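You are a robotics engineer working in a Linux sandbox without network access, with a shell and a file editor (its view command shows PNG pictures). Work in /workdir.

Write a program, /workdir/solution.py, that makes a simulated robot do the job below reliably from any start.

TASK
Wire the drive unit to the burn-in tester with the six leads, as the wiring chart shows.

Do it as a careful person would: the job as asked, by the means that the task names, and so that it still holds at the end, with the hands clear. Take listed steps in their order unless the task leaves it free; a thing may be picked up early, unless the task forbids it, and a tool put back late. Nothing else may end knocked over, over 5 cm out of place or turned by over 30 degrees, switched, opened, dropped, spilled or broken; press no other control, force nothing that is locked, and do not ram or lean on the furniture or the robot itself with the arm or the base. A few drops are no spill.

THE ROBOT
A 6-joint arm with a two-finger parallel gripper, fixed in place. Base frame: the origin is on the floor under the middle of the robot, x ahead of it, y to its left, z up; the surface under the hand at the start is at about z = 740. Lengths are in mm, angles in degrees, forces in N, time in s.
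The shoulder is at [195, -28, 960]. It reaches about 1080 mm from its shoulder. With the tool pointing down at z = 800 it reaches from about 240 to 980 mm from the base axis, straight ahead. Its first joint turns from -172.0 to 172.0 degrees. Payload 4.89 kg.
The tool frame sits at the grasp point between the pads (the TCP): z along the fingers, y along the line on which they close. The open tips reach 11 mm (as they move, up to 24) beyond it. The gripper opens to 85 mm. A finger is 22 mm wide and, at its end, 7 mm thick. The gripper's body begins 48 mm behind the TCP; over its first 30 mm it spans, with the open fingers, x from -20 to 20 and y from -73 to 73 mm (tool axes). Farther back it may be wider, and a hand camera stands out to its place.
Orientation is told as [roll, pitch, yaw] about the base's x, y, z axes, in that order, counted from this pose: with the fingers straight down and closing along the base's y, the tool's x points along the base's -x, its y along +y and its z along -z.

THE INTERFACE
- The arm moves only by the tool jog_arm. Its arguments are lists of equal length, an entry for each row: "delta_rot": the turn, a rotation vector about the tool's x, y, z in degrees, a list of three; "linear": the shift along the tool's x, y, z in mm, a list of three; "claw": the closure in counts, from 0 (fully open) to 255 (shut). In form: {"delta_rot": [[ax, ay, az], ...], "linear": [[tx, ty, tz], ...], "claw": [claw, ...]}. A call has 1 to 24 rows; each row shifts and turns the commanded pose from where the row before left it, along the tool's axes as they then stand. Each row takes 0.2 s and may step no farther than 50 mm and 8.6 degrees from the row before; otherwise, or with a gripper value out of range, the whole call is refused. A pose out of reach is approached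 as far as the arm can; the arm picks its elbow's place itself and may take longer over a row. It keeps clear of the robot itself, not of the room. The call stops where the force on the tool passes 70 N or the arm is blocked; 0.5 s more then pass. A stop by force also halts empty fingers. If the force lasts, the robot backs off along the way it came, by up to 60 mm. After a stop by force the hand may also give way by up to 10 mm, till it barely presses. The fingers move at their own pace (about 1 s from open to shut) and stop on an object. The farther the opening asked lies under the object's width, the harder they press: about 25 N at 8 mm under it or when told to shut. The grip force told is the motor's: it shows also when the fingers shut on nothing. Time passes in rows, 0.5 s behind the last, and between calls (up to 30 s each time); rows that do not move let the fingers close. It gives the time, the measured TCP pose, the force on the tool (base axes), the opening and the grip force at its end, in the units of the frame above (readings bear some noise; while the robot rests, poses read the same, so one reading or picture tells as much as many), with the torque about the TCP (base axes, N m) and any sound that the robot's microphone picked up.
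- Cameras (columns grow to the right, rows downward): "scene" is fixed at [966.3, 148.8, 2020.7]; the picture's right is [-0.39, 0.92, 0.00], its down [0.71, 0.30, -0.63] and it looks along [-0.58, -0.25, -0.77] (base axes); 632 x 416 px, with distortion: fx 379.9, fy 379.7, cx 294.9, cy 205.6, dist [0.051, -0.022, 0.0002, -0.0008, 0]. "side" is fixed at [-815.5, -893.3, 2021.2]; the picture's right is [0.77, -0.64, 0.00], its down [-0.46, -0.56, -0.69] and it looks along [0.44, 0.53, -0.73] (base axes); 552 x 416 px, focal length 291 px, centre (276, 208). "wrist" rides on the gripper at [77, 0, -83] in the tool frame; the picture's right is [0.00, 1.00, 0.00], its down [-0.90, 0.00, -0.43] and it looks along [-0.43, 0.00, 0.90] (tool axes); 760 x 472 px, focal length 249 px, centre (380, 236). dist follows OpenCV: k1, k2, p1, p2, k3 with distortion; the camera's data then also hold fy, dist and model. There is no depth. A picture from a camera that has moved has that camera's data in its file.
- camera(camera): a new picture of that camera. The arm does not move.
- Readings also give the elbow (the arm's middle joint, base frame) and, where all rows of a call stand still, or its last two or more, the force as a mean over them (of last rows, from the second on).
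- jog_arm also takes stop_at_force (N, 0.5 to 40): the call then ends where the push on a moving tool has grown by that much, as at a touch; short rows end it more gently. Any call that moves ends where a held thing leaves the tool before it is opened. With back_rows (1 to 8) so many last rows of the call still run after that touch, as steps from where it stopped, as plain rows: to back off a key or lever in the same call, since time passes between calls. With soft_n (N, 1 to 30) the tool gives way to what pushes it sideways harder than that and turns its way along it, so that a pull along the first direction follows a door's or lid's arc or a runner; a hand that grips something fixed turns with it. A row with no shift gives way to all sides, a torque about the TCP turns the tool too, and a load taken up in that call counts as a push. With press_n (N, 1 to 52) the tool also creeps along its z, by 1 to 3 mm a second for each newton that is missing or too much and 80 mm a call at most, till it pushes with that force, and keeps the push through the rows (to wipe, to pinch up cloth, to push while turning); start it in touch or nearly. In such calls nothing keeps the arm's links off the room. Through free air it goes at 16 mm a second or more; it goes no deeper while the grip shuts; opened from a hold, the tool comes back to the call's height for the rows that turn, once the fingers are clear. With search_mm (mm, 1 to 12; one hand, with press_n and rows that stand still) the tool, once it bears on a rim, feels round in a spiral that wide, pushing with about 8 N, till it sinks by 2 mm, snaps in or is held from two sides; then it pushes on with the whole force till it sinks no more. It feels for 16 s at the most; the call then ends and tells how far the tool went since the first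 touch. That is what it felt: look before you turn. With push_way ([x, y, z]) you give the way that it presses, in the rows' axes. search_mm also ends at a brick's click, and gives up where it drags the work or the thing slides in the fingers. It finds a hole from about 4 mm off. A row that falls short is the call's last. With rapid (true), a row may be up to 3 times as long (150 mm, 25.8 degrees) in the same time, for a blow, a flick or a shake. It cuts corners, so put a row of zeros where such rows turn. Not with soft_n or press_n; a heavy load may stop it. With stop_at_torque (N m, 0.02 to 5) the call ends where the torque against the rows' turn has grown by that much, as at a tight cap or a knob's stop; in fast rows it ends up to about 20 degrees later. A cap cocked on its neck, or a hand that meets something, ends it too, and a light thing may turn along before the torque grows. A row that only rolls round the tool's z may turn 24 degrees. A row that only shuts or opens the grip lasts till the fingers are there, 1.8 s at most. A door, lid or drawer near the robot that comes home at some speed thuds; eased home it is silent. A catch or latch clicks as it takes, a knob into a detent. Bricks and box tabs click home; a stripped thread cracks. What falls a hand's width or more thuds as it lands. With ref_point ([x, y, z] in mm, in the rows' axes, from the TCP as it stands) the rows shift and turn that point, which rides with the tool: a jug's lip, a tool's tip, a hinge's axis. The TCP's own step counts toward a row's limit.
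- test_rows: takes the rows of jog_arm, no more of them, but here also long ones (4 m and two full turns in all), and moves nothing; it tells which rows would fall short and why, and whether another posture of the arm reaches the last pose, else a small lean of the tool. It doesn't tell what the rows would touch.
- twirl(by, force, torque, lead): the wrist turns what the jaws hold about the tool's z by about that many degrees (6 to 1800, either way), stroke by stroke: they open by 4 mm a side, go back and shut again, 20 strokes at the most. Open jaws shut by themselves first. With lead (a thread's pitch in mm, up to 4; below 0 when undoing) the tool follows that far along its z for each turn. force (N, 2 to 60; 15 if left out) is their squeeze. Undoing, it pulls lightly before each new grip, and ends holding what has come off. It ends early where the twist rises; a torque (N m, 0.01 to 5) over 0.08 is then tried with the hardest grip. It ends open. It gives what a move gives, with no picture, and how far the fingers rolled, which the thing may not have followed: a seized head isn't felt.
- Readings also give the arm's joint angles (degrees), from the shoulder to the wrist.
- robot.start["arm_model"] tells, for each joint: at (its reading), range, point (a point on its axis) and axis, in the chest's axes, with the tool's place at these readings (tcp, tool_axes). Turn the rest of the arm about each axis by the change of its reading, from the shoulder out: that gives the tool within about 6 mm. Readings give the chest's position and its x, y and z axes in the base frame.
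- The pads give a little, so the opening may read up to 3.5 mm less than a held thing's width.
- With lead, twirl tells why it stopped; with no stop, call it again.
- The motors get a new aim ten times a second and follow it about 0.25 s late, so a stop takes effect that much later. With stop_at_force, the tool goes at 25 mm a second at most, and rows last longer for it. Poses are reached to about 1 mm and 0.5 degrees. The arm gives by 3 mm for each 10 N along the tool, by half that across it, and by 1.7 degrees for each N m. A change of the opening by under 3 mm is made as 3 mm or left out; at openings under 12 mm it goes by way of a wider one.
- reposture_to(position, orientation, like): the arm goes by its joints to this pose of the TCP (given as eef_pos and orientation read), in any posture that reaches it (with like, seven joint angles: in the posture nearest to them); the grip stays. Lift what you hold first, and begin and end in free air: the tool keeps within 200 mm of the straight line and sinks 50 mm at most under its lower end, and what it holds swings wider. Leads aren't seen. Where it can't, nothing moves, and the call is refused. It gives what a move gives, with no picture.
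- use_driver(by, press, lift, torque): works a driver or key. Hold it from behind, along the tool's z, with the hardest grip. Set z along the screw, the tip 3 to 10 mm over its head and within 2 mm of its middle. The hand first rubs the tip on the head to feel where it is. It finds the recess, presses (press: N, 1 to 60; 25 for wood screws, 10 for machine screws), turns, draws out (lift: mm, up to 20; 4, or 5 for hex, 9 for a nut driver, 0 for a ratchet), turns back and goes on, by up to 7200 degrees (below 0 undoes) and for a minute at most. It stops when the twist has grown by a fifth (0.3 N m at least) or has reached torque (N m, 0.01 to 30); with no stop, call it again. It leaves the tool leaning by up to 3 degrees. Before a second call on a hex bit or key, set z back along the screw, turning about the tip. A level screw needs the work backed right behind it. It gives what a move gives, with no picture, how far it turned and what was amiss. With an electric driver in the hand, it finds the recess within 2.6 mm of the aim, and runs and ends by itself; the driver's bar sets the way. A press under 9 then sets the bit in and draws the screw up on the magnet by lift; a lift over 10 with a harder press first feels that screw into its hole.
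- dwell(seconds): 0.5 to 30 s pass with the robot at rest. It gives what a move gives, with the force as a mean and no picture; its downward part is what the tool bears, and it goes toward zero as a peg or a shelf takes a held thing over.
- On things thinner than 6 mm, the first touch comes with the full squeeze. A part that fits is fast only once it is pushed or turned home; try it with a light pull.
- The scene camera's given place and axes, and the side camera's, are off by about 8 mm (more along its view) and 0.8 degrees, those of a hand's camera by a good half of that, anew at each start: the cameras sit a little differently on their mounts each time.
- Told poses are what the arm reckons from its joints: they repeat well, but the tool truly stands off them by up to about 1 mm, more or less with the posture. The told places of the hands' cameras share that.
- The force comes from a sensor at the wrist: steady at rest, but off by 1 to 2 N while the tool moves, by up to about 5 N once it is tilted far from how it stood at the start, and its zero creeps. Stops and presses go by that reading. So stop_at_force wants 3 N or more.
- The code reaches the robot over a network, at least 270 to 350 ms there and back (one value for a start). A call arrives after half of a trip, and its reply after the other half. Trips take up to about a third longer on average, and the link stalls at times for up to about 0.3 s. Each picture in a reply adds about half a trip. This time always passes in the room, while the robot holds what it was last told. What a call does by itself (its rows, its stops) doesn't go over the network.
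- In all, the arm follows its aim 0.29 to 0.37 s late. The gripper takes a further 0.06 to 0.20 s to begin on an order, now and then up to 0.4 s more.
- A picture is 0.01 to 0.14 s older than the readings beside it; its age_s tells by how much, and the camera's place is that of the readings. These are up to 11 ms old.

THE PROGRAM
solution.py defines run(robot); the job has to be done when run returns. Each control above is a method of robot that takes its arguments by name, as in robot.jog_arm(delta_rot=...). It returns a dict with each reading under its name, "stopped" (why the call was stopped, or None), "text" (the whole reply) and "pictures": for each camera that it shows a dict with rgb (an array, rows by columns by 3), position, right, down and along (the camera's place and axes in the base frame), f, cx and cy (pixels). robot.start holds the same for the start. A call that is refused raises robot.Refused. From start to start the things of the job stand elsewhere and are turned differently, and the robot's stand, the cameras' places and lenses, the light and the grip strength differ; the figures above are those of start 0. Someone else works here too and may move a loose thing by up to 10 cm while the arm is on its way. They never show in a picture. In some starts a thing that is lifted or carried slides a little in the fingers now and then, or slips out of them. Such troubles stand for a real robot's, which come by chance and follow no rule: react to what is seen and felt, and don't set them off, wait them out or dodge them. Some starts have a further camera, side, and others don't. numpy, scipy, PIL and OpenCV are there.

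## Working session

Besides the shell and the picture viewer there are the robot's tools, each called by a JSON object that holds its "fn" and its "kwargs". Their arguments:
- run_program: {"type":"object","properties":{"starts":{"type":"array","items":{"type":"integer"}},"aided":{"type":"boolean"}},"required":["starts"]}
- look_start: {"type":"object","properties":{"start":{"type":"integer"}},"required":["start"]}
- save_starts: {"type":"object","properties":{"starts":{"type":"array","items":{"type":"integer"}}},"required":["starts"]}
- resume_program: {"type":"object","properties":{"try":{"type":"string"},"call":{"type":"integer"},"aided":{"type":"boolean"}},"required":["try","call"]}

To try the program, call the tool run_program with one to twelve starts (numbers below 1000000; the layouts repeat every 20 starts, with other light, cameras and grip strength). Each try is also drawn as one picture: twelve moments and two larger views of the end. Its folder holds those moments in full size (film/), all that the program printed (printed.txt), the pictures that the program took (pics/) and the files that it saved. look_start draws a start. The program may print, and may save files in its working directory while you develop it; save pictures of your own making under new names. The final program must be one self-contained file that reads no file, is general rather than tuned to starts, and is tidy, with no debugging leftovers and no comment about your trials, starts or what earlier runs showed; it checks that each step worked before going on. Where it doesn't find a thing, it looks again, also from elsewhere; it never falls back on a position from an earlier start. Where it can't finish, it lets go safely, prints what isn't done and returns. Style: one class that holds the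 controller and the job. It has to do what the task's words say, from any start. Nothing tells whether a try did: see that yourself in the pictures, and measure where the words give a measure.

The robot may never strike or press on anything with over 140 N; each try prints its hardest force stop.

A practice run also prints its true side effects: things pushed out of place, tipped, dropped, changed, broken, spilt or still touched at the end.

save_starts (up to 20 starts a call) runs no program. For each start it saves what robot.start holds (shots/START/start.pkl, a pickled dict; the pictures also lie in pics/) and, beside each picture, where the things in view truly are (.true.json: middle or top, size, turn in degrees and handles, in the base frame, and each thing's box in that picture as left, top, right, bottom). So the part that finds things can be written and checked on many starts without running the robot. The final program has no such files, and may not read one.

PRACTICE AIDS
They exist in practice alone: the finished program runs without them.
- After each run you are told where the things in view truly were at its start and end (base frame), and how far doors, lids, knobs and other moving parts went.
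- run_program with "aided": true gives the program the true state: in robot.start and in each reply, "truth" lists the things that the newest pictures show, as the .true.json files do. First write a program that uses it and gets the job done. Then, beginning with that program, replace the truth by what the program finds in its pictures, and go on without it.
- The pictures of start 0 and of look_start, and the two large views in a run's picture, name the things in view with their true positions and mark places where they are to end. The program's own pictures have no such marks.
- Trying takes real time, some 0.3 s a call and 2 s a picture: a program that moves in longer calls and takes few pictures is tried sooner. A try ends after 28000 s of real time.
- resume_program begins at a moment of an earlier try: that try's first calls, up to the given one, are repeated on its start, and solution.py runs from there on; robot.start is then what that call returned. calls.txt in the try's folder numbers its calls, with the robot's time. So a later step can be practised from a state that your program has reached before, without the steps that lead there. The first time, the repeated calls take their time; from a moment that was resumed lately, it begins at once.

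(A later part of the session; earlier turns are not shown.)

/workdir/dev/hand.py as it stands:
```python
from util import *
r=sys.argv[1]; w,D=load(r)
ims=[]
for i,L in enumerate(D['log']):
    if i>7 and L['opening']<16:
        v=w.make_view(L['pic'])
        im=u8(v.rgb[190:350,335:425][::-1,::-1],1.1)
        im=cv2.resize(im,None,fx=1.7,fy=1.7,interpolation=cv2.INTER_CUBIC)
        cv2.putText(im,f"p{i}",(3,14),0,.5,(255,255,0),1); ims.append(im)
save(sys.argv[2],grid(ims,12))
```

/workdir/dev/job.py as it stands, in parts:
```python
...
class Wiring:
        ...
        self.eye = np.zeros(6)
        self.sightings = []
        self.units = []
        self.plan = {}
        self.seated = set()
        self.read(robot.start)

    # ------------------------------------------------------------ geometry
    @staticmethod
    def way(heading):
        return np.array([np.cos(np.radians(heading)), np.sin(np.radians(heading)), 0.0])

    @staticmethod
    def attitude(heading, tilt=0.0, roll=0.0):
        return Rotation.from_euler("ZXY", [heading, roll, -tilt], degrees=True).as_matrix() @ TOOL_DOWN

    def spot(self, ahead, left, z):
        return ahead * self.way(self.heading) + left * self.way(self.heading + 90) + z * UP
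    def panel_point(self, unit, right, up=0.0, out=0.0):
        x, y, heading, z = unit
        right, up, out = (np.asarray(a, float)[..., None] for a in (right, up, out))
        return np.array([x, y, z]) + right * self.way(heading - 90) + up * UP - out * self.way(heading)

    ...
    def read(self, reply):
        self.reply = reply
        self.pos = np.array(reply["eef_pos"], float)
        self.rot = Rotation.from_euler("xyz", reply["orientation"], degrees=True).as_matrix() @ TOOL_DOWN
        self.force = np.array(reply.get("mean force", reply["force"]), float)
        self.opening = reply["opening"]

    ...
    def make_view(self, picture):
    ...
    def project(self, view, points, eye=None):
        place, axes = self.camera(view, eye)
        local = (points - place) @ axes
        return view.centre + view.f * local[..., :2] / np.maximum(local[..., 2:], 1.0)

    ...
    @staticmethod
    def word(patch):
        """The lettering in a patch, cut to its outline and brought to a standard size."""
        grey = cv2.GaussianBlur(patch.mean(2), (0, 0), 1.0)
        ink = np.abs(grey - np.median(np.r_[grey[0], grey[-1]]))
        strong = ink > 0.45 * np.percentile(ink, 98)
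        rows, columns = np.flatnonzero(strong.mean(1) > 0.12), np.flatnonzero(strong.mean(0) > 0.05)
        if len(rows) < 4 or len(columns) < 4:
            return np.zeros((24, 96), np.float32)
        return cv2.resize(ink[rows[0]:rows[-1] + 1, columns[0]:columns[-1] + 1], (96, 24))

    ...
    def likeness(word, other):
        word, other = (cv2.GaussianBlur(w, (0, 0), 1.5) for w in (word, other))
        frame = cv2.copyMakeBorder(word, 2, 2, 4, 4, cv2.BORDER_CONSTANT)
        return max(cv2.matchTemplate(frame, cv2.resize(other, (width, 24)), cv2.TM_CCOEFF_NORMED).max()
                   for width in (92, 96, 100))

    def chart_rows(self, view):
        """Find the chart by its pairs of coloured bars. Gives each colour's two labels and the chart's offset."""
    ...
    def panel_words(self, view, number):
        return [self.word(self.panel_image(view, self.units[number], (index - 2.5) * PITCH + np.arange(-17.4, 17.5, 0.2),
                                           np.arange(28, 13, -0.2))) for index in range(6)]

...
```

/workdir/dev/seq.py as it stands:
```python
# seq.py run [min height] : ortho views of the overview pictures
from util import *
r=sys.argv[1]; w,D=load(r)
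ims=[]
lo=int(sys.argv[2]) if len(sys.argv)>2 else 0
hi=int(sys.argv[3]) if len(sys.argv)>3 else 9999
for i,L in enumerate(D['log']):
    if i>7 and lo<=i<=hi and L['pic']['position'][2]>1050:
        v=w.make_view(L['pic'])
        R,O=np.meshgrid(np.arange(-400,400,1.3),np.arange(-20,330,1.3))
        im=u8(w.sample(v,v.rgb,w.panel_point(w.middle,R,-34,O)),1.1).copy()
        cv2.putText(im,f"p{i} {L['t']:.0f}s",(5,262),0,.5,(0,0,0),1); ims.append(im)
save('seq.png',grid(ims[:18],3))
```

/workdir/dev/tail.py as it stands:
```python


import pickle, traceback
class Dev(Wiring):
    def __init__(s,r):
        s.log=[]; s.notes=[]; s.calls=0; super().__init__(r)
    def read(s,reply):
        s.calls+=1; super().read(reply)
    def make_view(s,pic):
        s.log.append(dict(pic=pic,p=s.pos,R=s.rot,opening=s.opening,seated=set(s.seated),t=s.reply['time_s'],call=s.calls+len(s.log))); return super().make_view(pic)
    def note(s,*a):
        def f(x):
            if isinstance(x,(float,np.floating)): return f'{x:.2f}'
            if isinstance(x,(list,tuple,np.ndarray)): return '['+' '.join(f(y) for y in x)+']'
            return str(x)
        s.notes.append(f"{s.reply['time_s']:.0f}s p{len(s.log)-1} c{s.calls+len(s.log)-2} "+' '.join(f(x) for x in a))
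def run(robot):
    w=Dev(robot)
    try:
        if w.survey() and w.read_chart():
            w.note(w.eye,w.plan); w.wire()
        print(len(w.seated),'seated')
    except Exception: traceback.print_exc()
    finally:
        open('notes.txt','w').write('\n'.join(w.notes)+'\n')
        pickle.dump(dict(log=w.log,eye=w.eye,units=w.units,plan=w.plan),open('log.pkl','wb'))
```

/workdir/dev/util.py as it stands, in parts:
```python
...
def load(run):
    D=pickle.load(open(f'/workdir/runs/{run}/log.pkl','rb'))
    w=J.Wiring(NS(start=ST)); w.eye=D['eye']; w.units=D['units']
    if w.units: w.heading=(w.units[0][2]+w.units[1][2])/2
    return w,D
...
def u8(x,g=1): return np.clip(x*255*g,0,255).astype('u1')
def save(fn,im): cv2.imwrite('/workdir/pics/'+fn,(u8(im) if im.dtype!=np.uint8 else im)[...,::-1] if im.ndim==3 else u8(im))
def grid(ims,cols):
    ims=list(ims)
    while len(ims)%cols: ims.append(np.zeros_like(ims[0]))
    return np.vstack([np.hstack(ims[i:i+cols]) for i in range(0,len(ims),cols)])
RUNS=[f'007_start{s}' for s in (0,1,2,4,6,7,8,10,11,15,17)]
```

View /workdir/pics/t1.png

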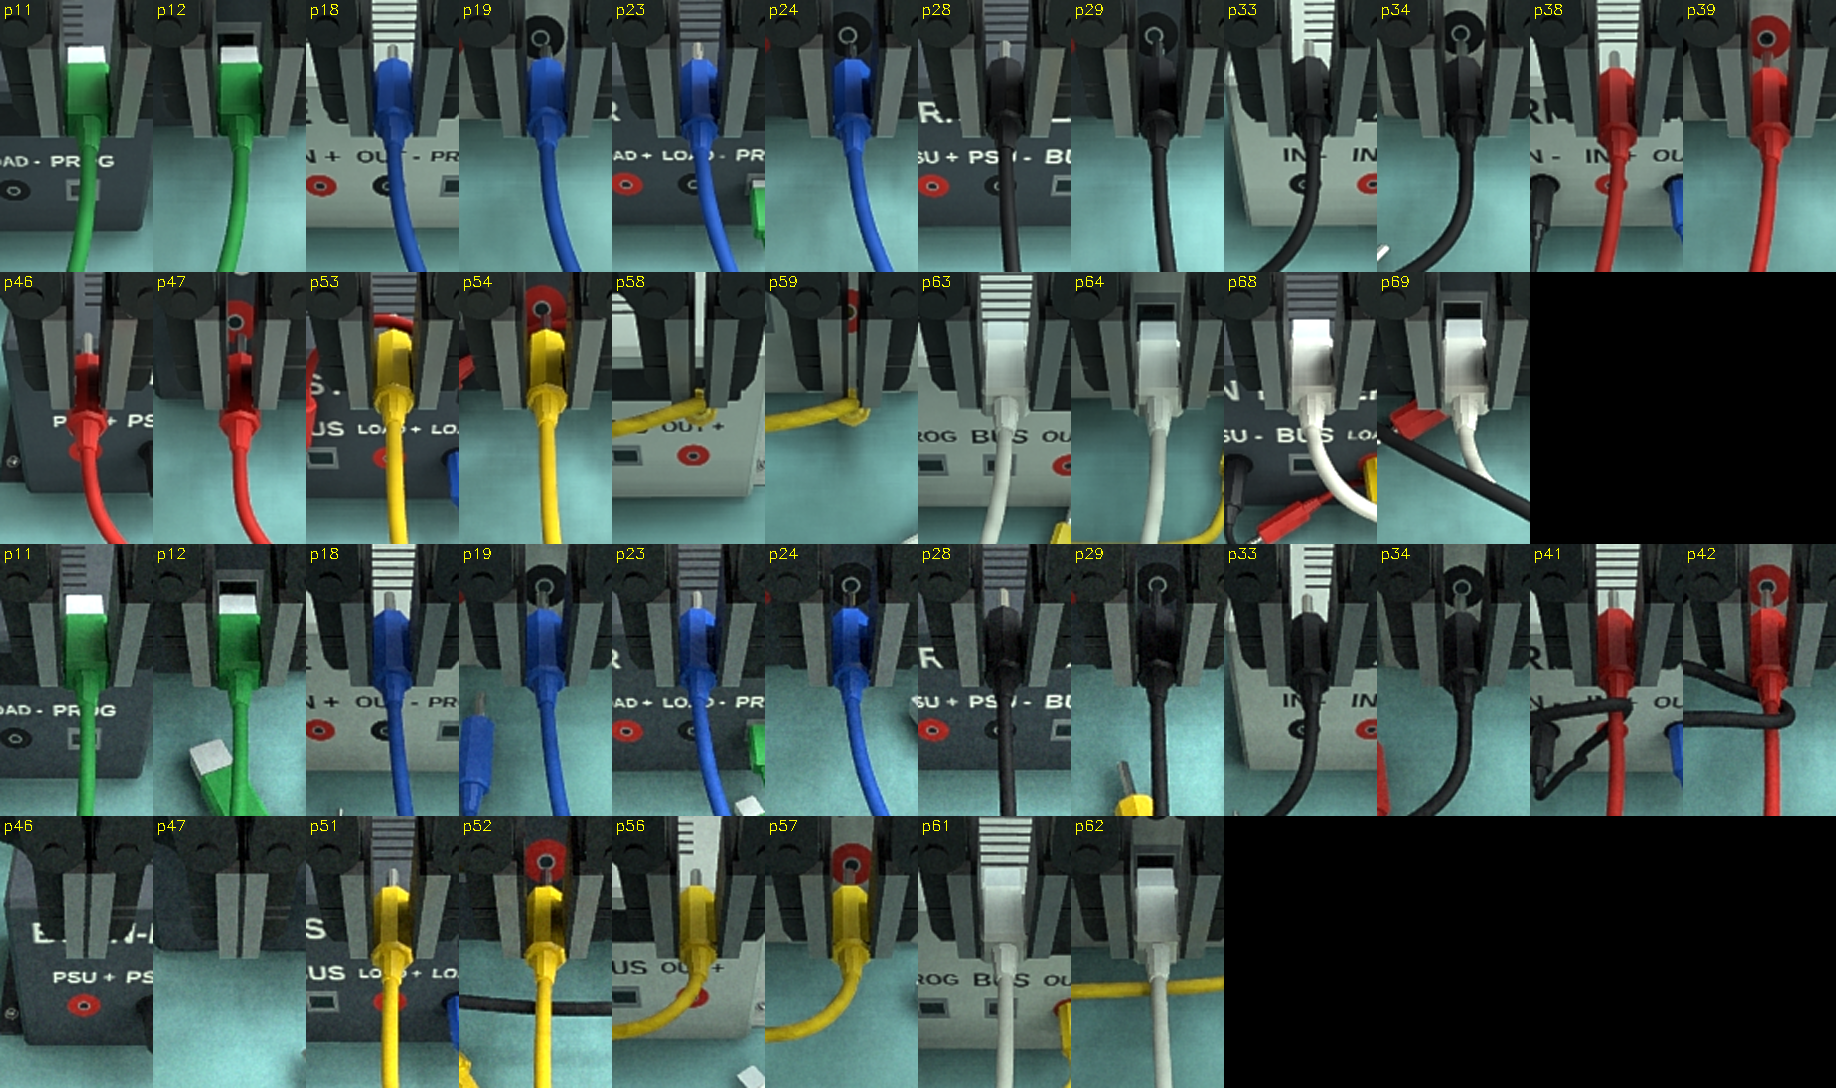

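```bash
cd /workdir/dev
cat > t5.py <<'E'
from util import *
ims=[]
for r,idx in (('009_start12',(12,19,24,34,39,64)),('009_start1',(12,19,24,34,42,62)),('009_start2',None)):
    w,D=load(r); print(r,w.eye,w.units)
    if idx is None: idx=[i for i,L in enumerate(D['log']) if i>7 and L['opening']<16 and L['p'][2]<820][:6]
    for i in idx:
        L=D['log'][i]; v=w.make_view(L['pic'])
        S=np.array([w.panel_point(u,(k-2.5)*36) for u in w.units for k in range(6)])
        s=S[np.argmin(np.linalg.norm(S-L['p'],axis=1))]
        n=w.way(w.heading)
        pts=np.array([s,s-7*n,s-23*n,s-51*n,L['p']+L['R']@[-11,6,23.5],L['p']+L['R']@[11,6,23.5],L['p']+L['R']@[11,-6,23.5]])
        px=w.project(v,pts)
        im=cv2.resize(u8(v.rgb[250:350,350:410],1.2),None,fx=5,fy=5,interpolation=cv2.INTER_CUBIC)
        for p in px: cv2.drawMarker(im,tuple(np.round((p-[350,250]+.5)*5-.5).astype(int)),(255,0,255),0,9,1)
        ims.append(im[::-1,::-1])
        print(i,L['R'].T@(v.told-L['p']))
save('t1.png',grid(ims,6))
E
python t5.py
```

```text
009_start12 [ 1.55 -1.82  1.84 -0.04  0.76 -0.09] [array([ 511.59, -449.66,  -45.03,  779.99]), array([ 306.47, -654.78,  -45.07,  779.94])]
12 [ 76.9   -0.87 -82.93]
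19 [ 76.78  -0.85 -82.97]
24 [ 76.63  -0.61 -83.24]
34 [ 76.31  -0.76 -83.74]
39 [ 76.31  -0.73 -82.67]
64 [ 76.89  -0.7  -83.38]
009_start1 [ 3.16  0.64  0.11  0.55 -0.07 -0.08] [array([ 689.86, -485.3 ,  -45.14,  780.07]), array([ 484.28, -690.15,  -45.06,  780.11])]
12 [ 76.46   0.   -83.05]
19 [ 76.39   0.37 -82.9 ]
24 [ 76.12   0.71 -82.58]
34 [ 76.39   0.87 -83.07]
42 [ 75.33   0.56 -83.58]
62 [ 76.09   0.46 -83.23]
009_start2 [ 2.1   0.04 -2.76 -0.1  -0.17  0.09] [array([ 584.55, -449.63,  -44.99,  780.18]), array([ 379.14, -654.97,  -45.08,  779.96])]
12 [ 76.21  -0.28 -82.92]
17 [ 76.25  -0.47 -83.03]
22 [ 76.13  -0.09 -82.52]
29 [ 76.06  -0.98 -83.33]
34 [ 75.97  -0.33 -82.99]
39 [ 75.81  -0.31 -83.05]
```

View /workdir/pics/t1.png

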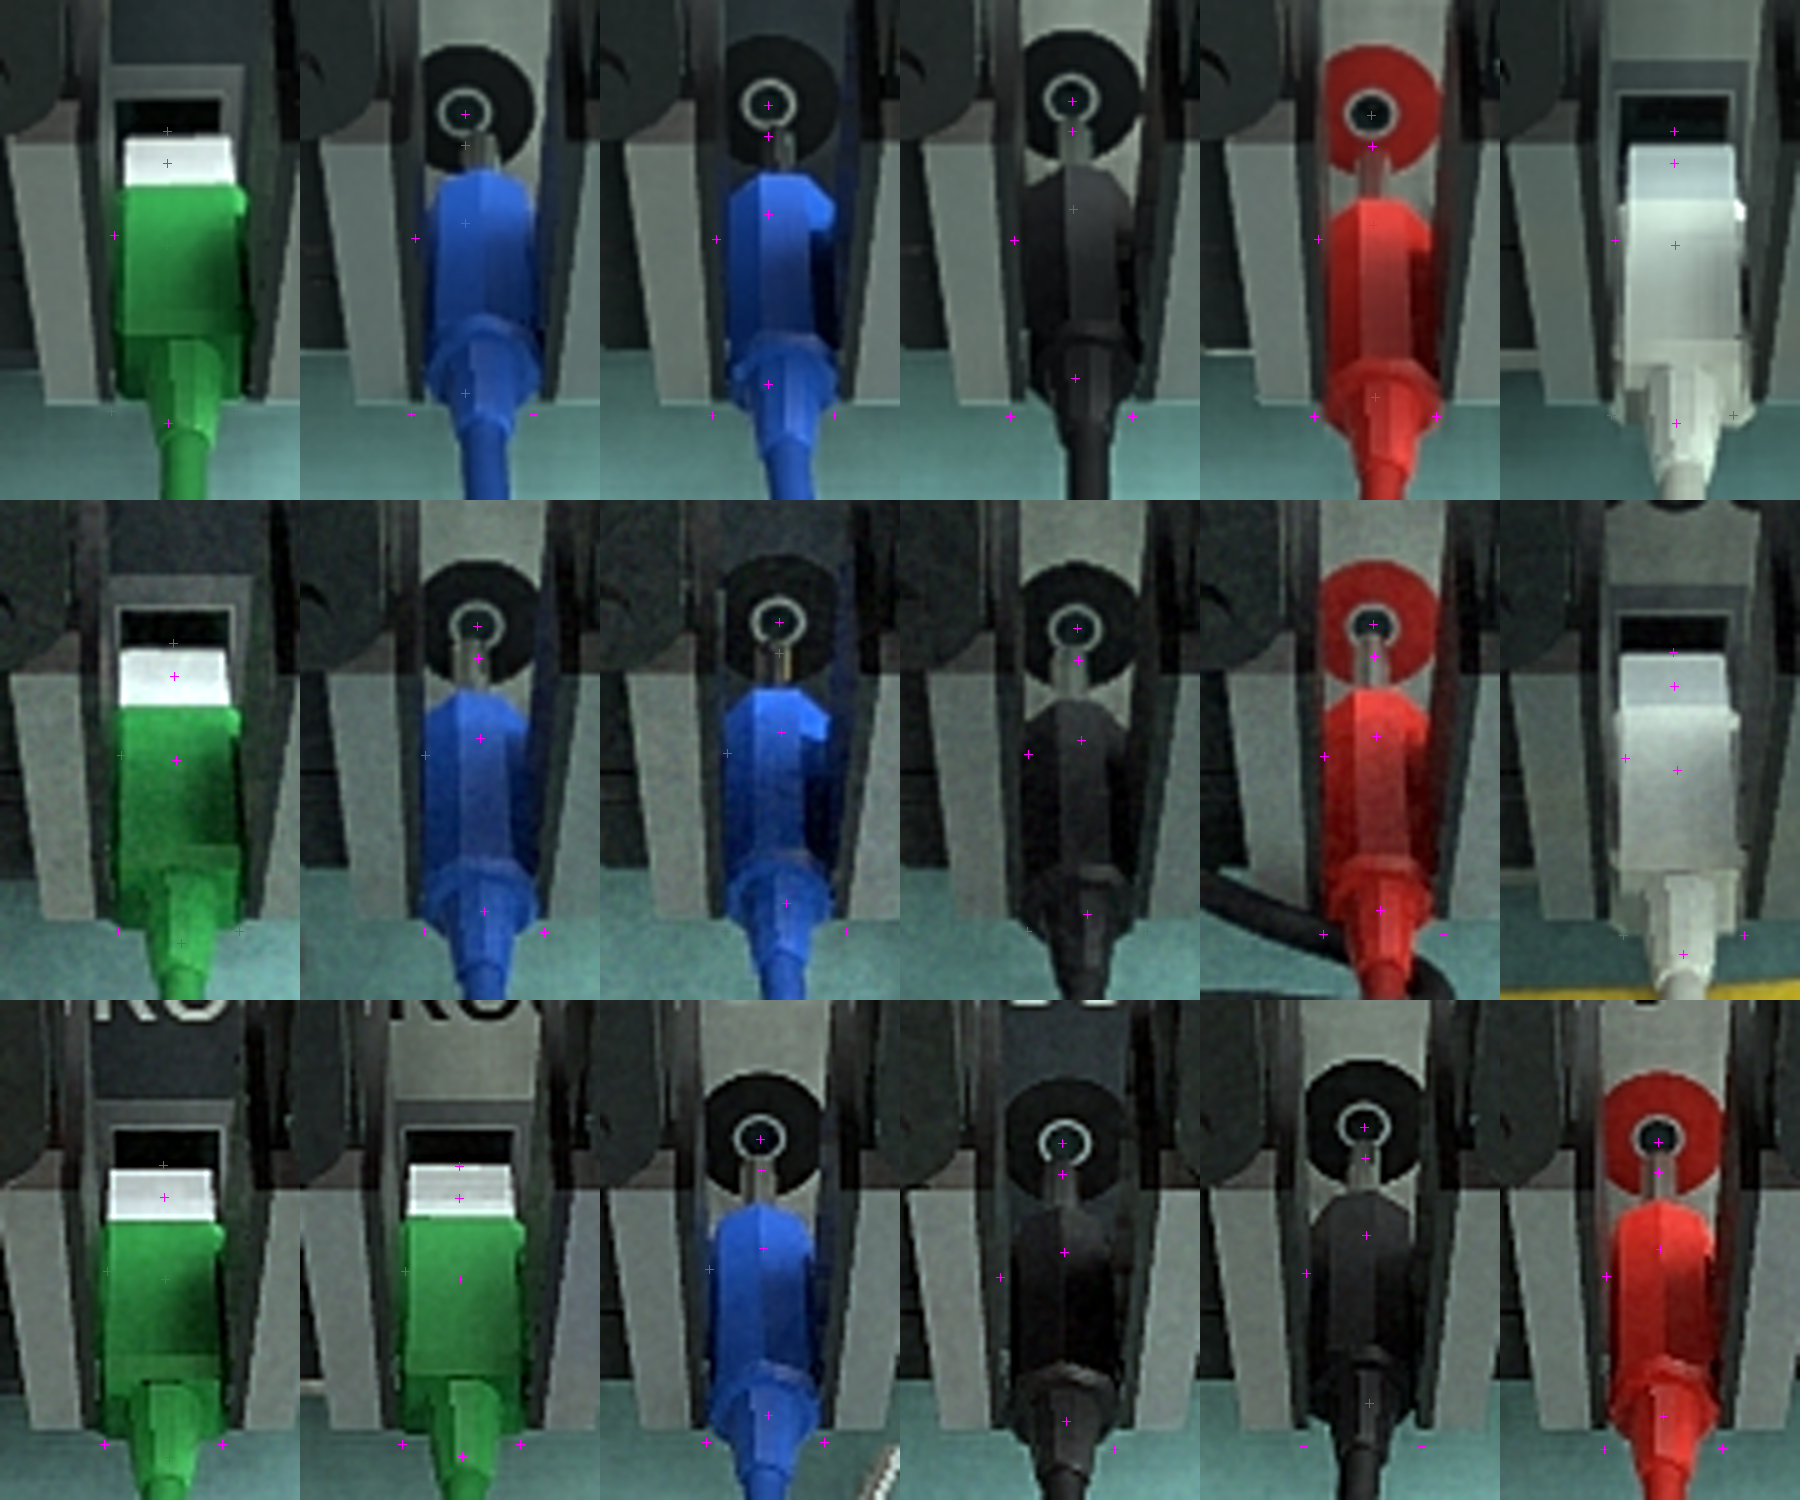

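```bash
cd /workdir/dev && python - <<'E'
s=open('job.py').read()
a=s.index("        strong = ink >"); b=s.index("    @staticmethod\n    def likeness")
s=s[:a]+'''        ink /= np.percentile(ink, 98) + 1e-3
        rows = np.flatnonzero((ink > 0.45).mean(1) > 0.12)
        if len(rows) < 4:
            return np.zeros((24, 96), np.float32)
        line = ink[rows[0]:rows[-1] + 1]
        columns = np.flatnonzero(line[len(line) // 4:-len(line) // 4].max(0) > faint)
        return cv2.resize(line[:, columns[0]:columns[-1] + 1], (96, 24))

'''+s[b:]
s=s.replace("def word(patch):","def word(patch, faint=0.27):")
open('job.py','w').write(s)
E
cat > t2.py <<'E'
from util import *
import itertools
ims=[]
for faint in (0.2,0.27,0.35):
  J.Wiring.word.__defaults__=(faint,)
  out=[]
  for r,i in [(r,2) for r in RUNS]+[('009_start7',i) for i in (7,8,9)]+[(f'009_start{s}',7) for s in (1,2,12)]:
    w,D=load(r)
    res=w.chart_rows(w.make_view(D['log'][i]['pic']))
    if res is None: print(r,'none'); continue
    words,off=res; col=[]
    for n in (0,1):
        pw=w.panel_words(w.make_view(D['log'][4+n]['pic']),n)
        S=np.array([[w.likeness(words[c][n],p) for p in pw] for c in words])
        b=[(0,3,5,4,1,2),(1,5,3,2,0,4)][n]; a=range(6)
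        mar=min(S[a,b].sum()-S[a,p].sum() for p in itertools.permutations(range(6)) if p!=b)
        out.append(f'{S[a,b].min():.2f}/{mar:.2f}')
        col.append(np.hstack([np.vstack([np.pad(x/x.max(),2) for x in (words[c][n],pw[i])]) for c,i in zip(words,b)]))
    if faint==.27 and r.startswith('009'): ims.append(np.hstack(col))
  print(faint,*out)
save('t1.png',np.vstack(ims))
E
python t2.py
```

```text
0.2 0.93/0.21 0.92/0.33 0.91/0.22 0.94/0.31 0.94/0.33 0.95/0.28 0.72/0.27 0.92/0.28 0.90/0.32 0.92/0.32 0.91/0.21 0.94/0.33 0.94/0.26 0.93/0.26 0.90/0.17 0.87/0.28 0.91/0.22 0.92/0.33 0.82/0.16 0.92/0.31 0.93/0.26 0.41/0.29 0.93/0.22 0.93/0.33 0.87/0.23 0.95/0.31 0.92/0.17 0.93/0.29 0.89/0.28 0.90/0.27 0.94/0.27 0.95/0.26 0.94/0.30 0.94/0.28
0.27 0.93/0.24 0.93/0.29 0.91/0.24 0.95/0.28 0.95/0.27 0.95/0.30 0.72/0.31 0.94/0.28 0.91/0.31 0.94/0.32 0.91/0.19 0.94/0.33 0.94/0.28 0.92/0.28 0.90/0.22 0.87/0.28 0.91/0.26 0.92/0.33 0.83/0.17 0.91/0.33 0.92/0.26 0.38/0.30 0.93/0.20 0.93/0.30 0.87/0.22 0.96/0.28 0.92/0.17 0.93/0.29 0.91/0.29 0.92/0.30 0.93/0.25 0.96/0.25 0.94/0.30 0.94/0.31
0.35 0.92/0.26 0.90/0.31 0.91/0.25 0.94/0.30 0.95/0.30 0.96/0.33 0.72/0.31 0.94/0.26 0.91/0.28 0.94/0.35 0.91/0.23 0.94/0.31 0.94/0.26 0.92/0.25 0.90/0.24 0.87/0.34 0.91/0.25 0.93/0.30 0.83/0.18 0.90/0.30 0.92/0.28 0.36/0.29 0.93/0.22 0.93/0.32 0.86/0.26 0.95/0.31 0.93/0.25 0.94/0.31 0.91/0.30 0.92/0.30 0.93/0.20 0.95/0.25 0.93/0.30 0.94/0.31
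```

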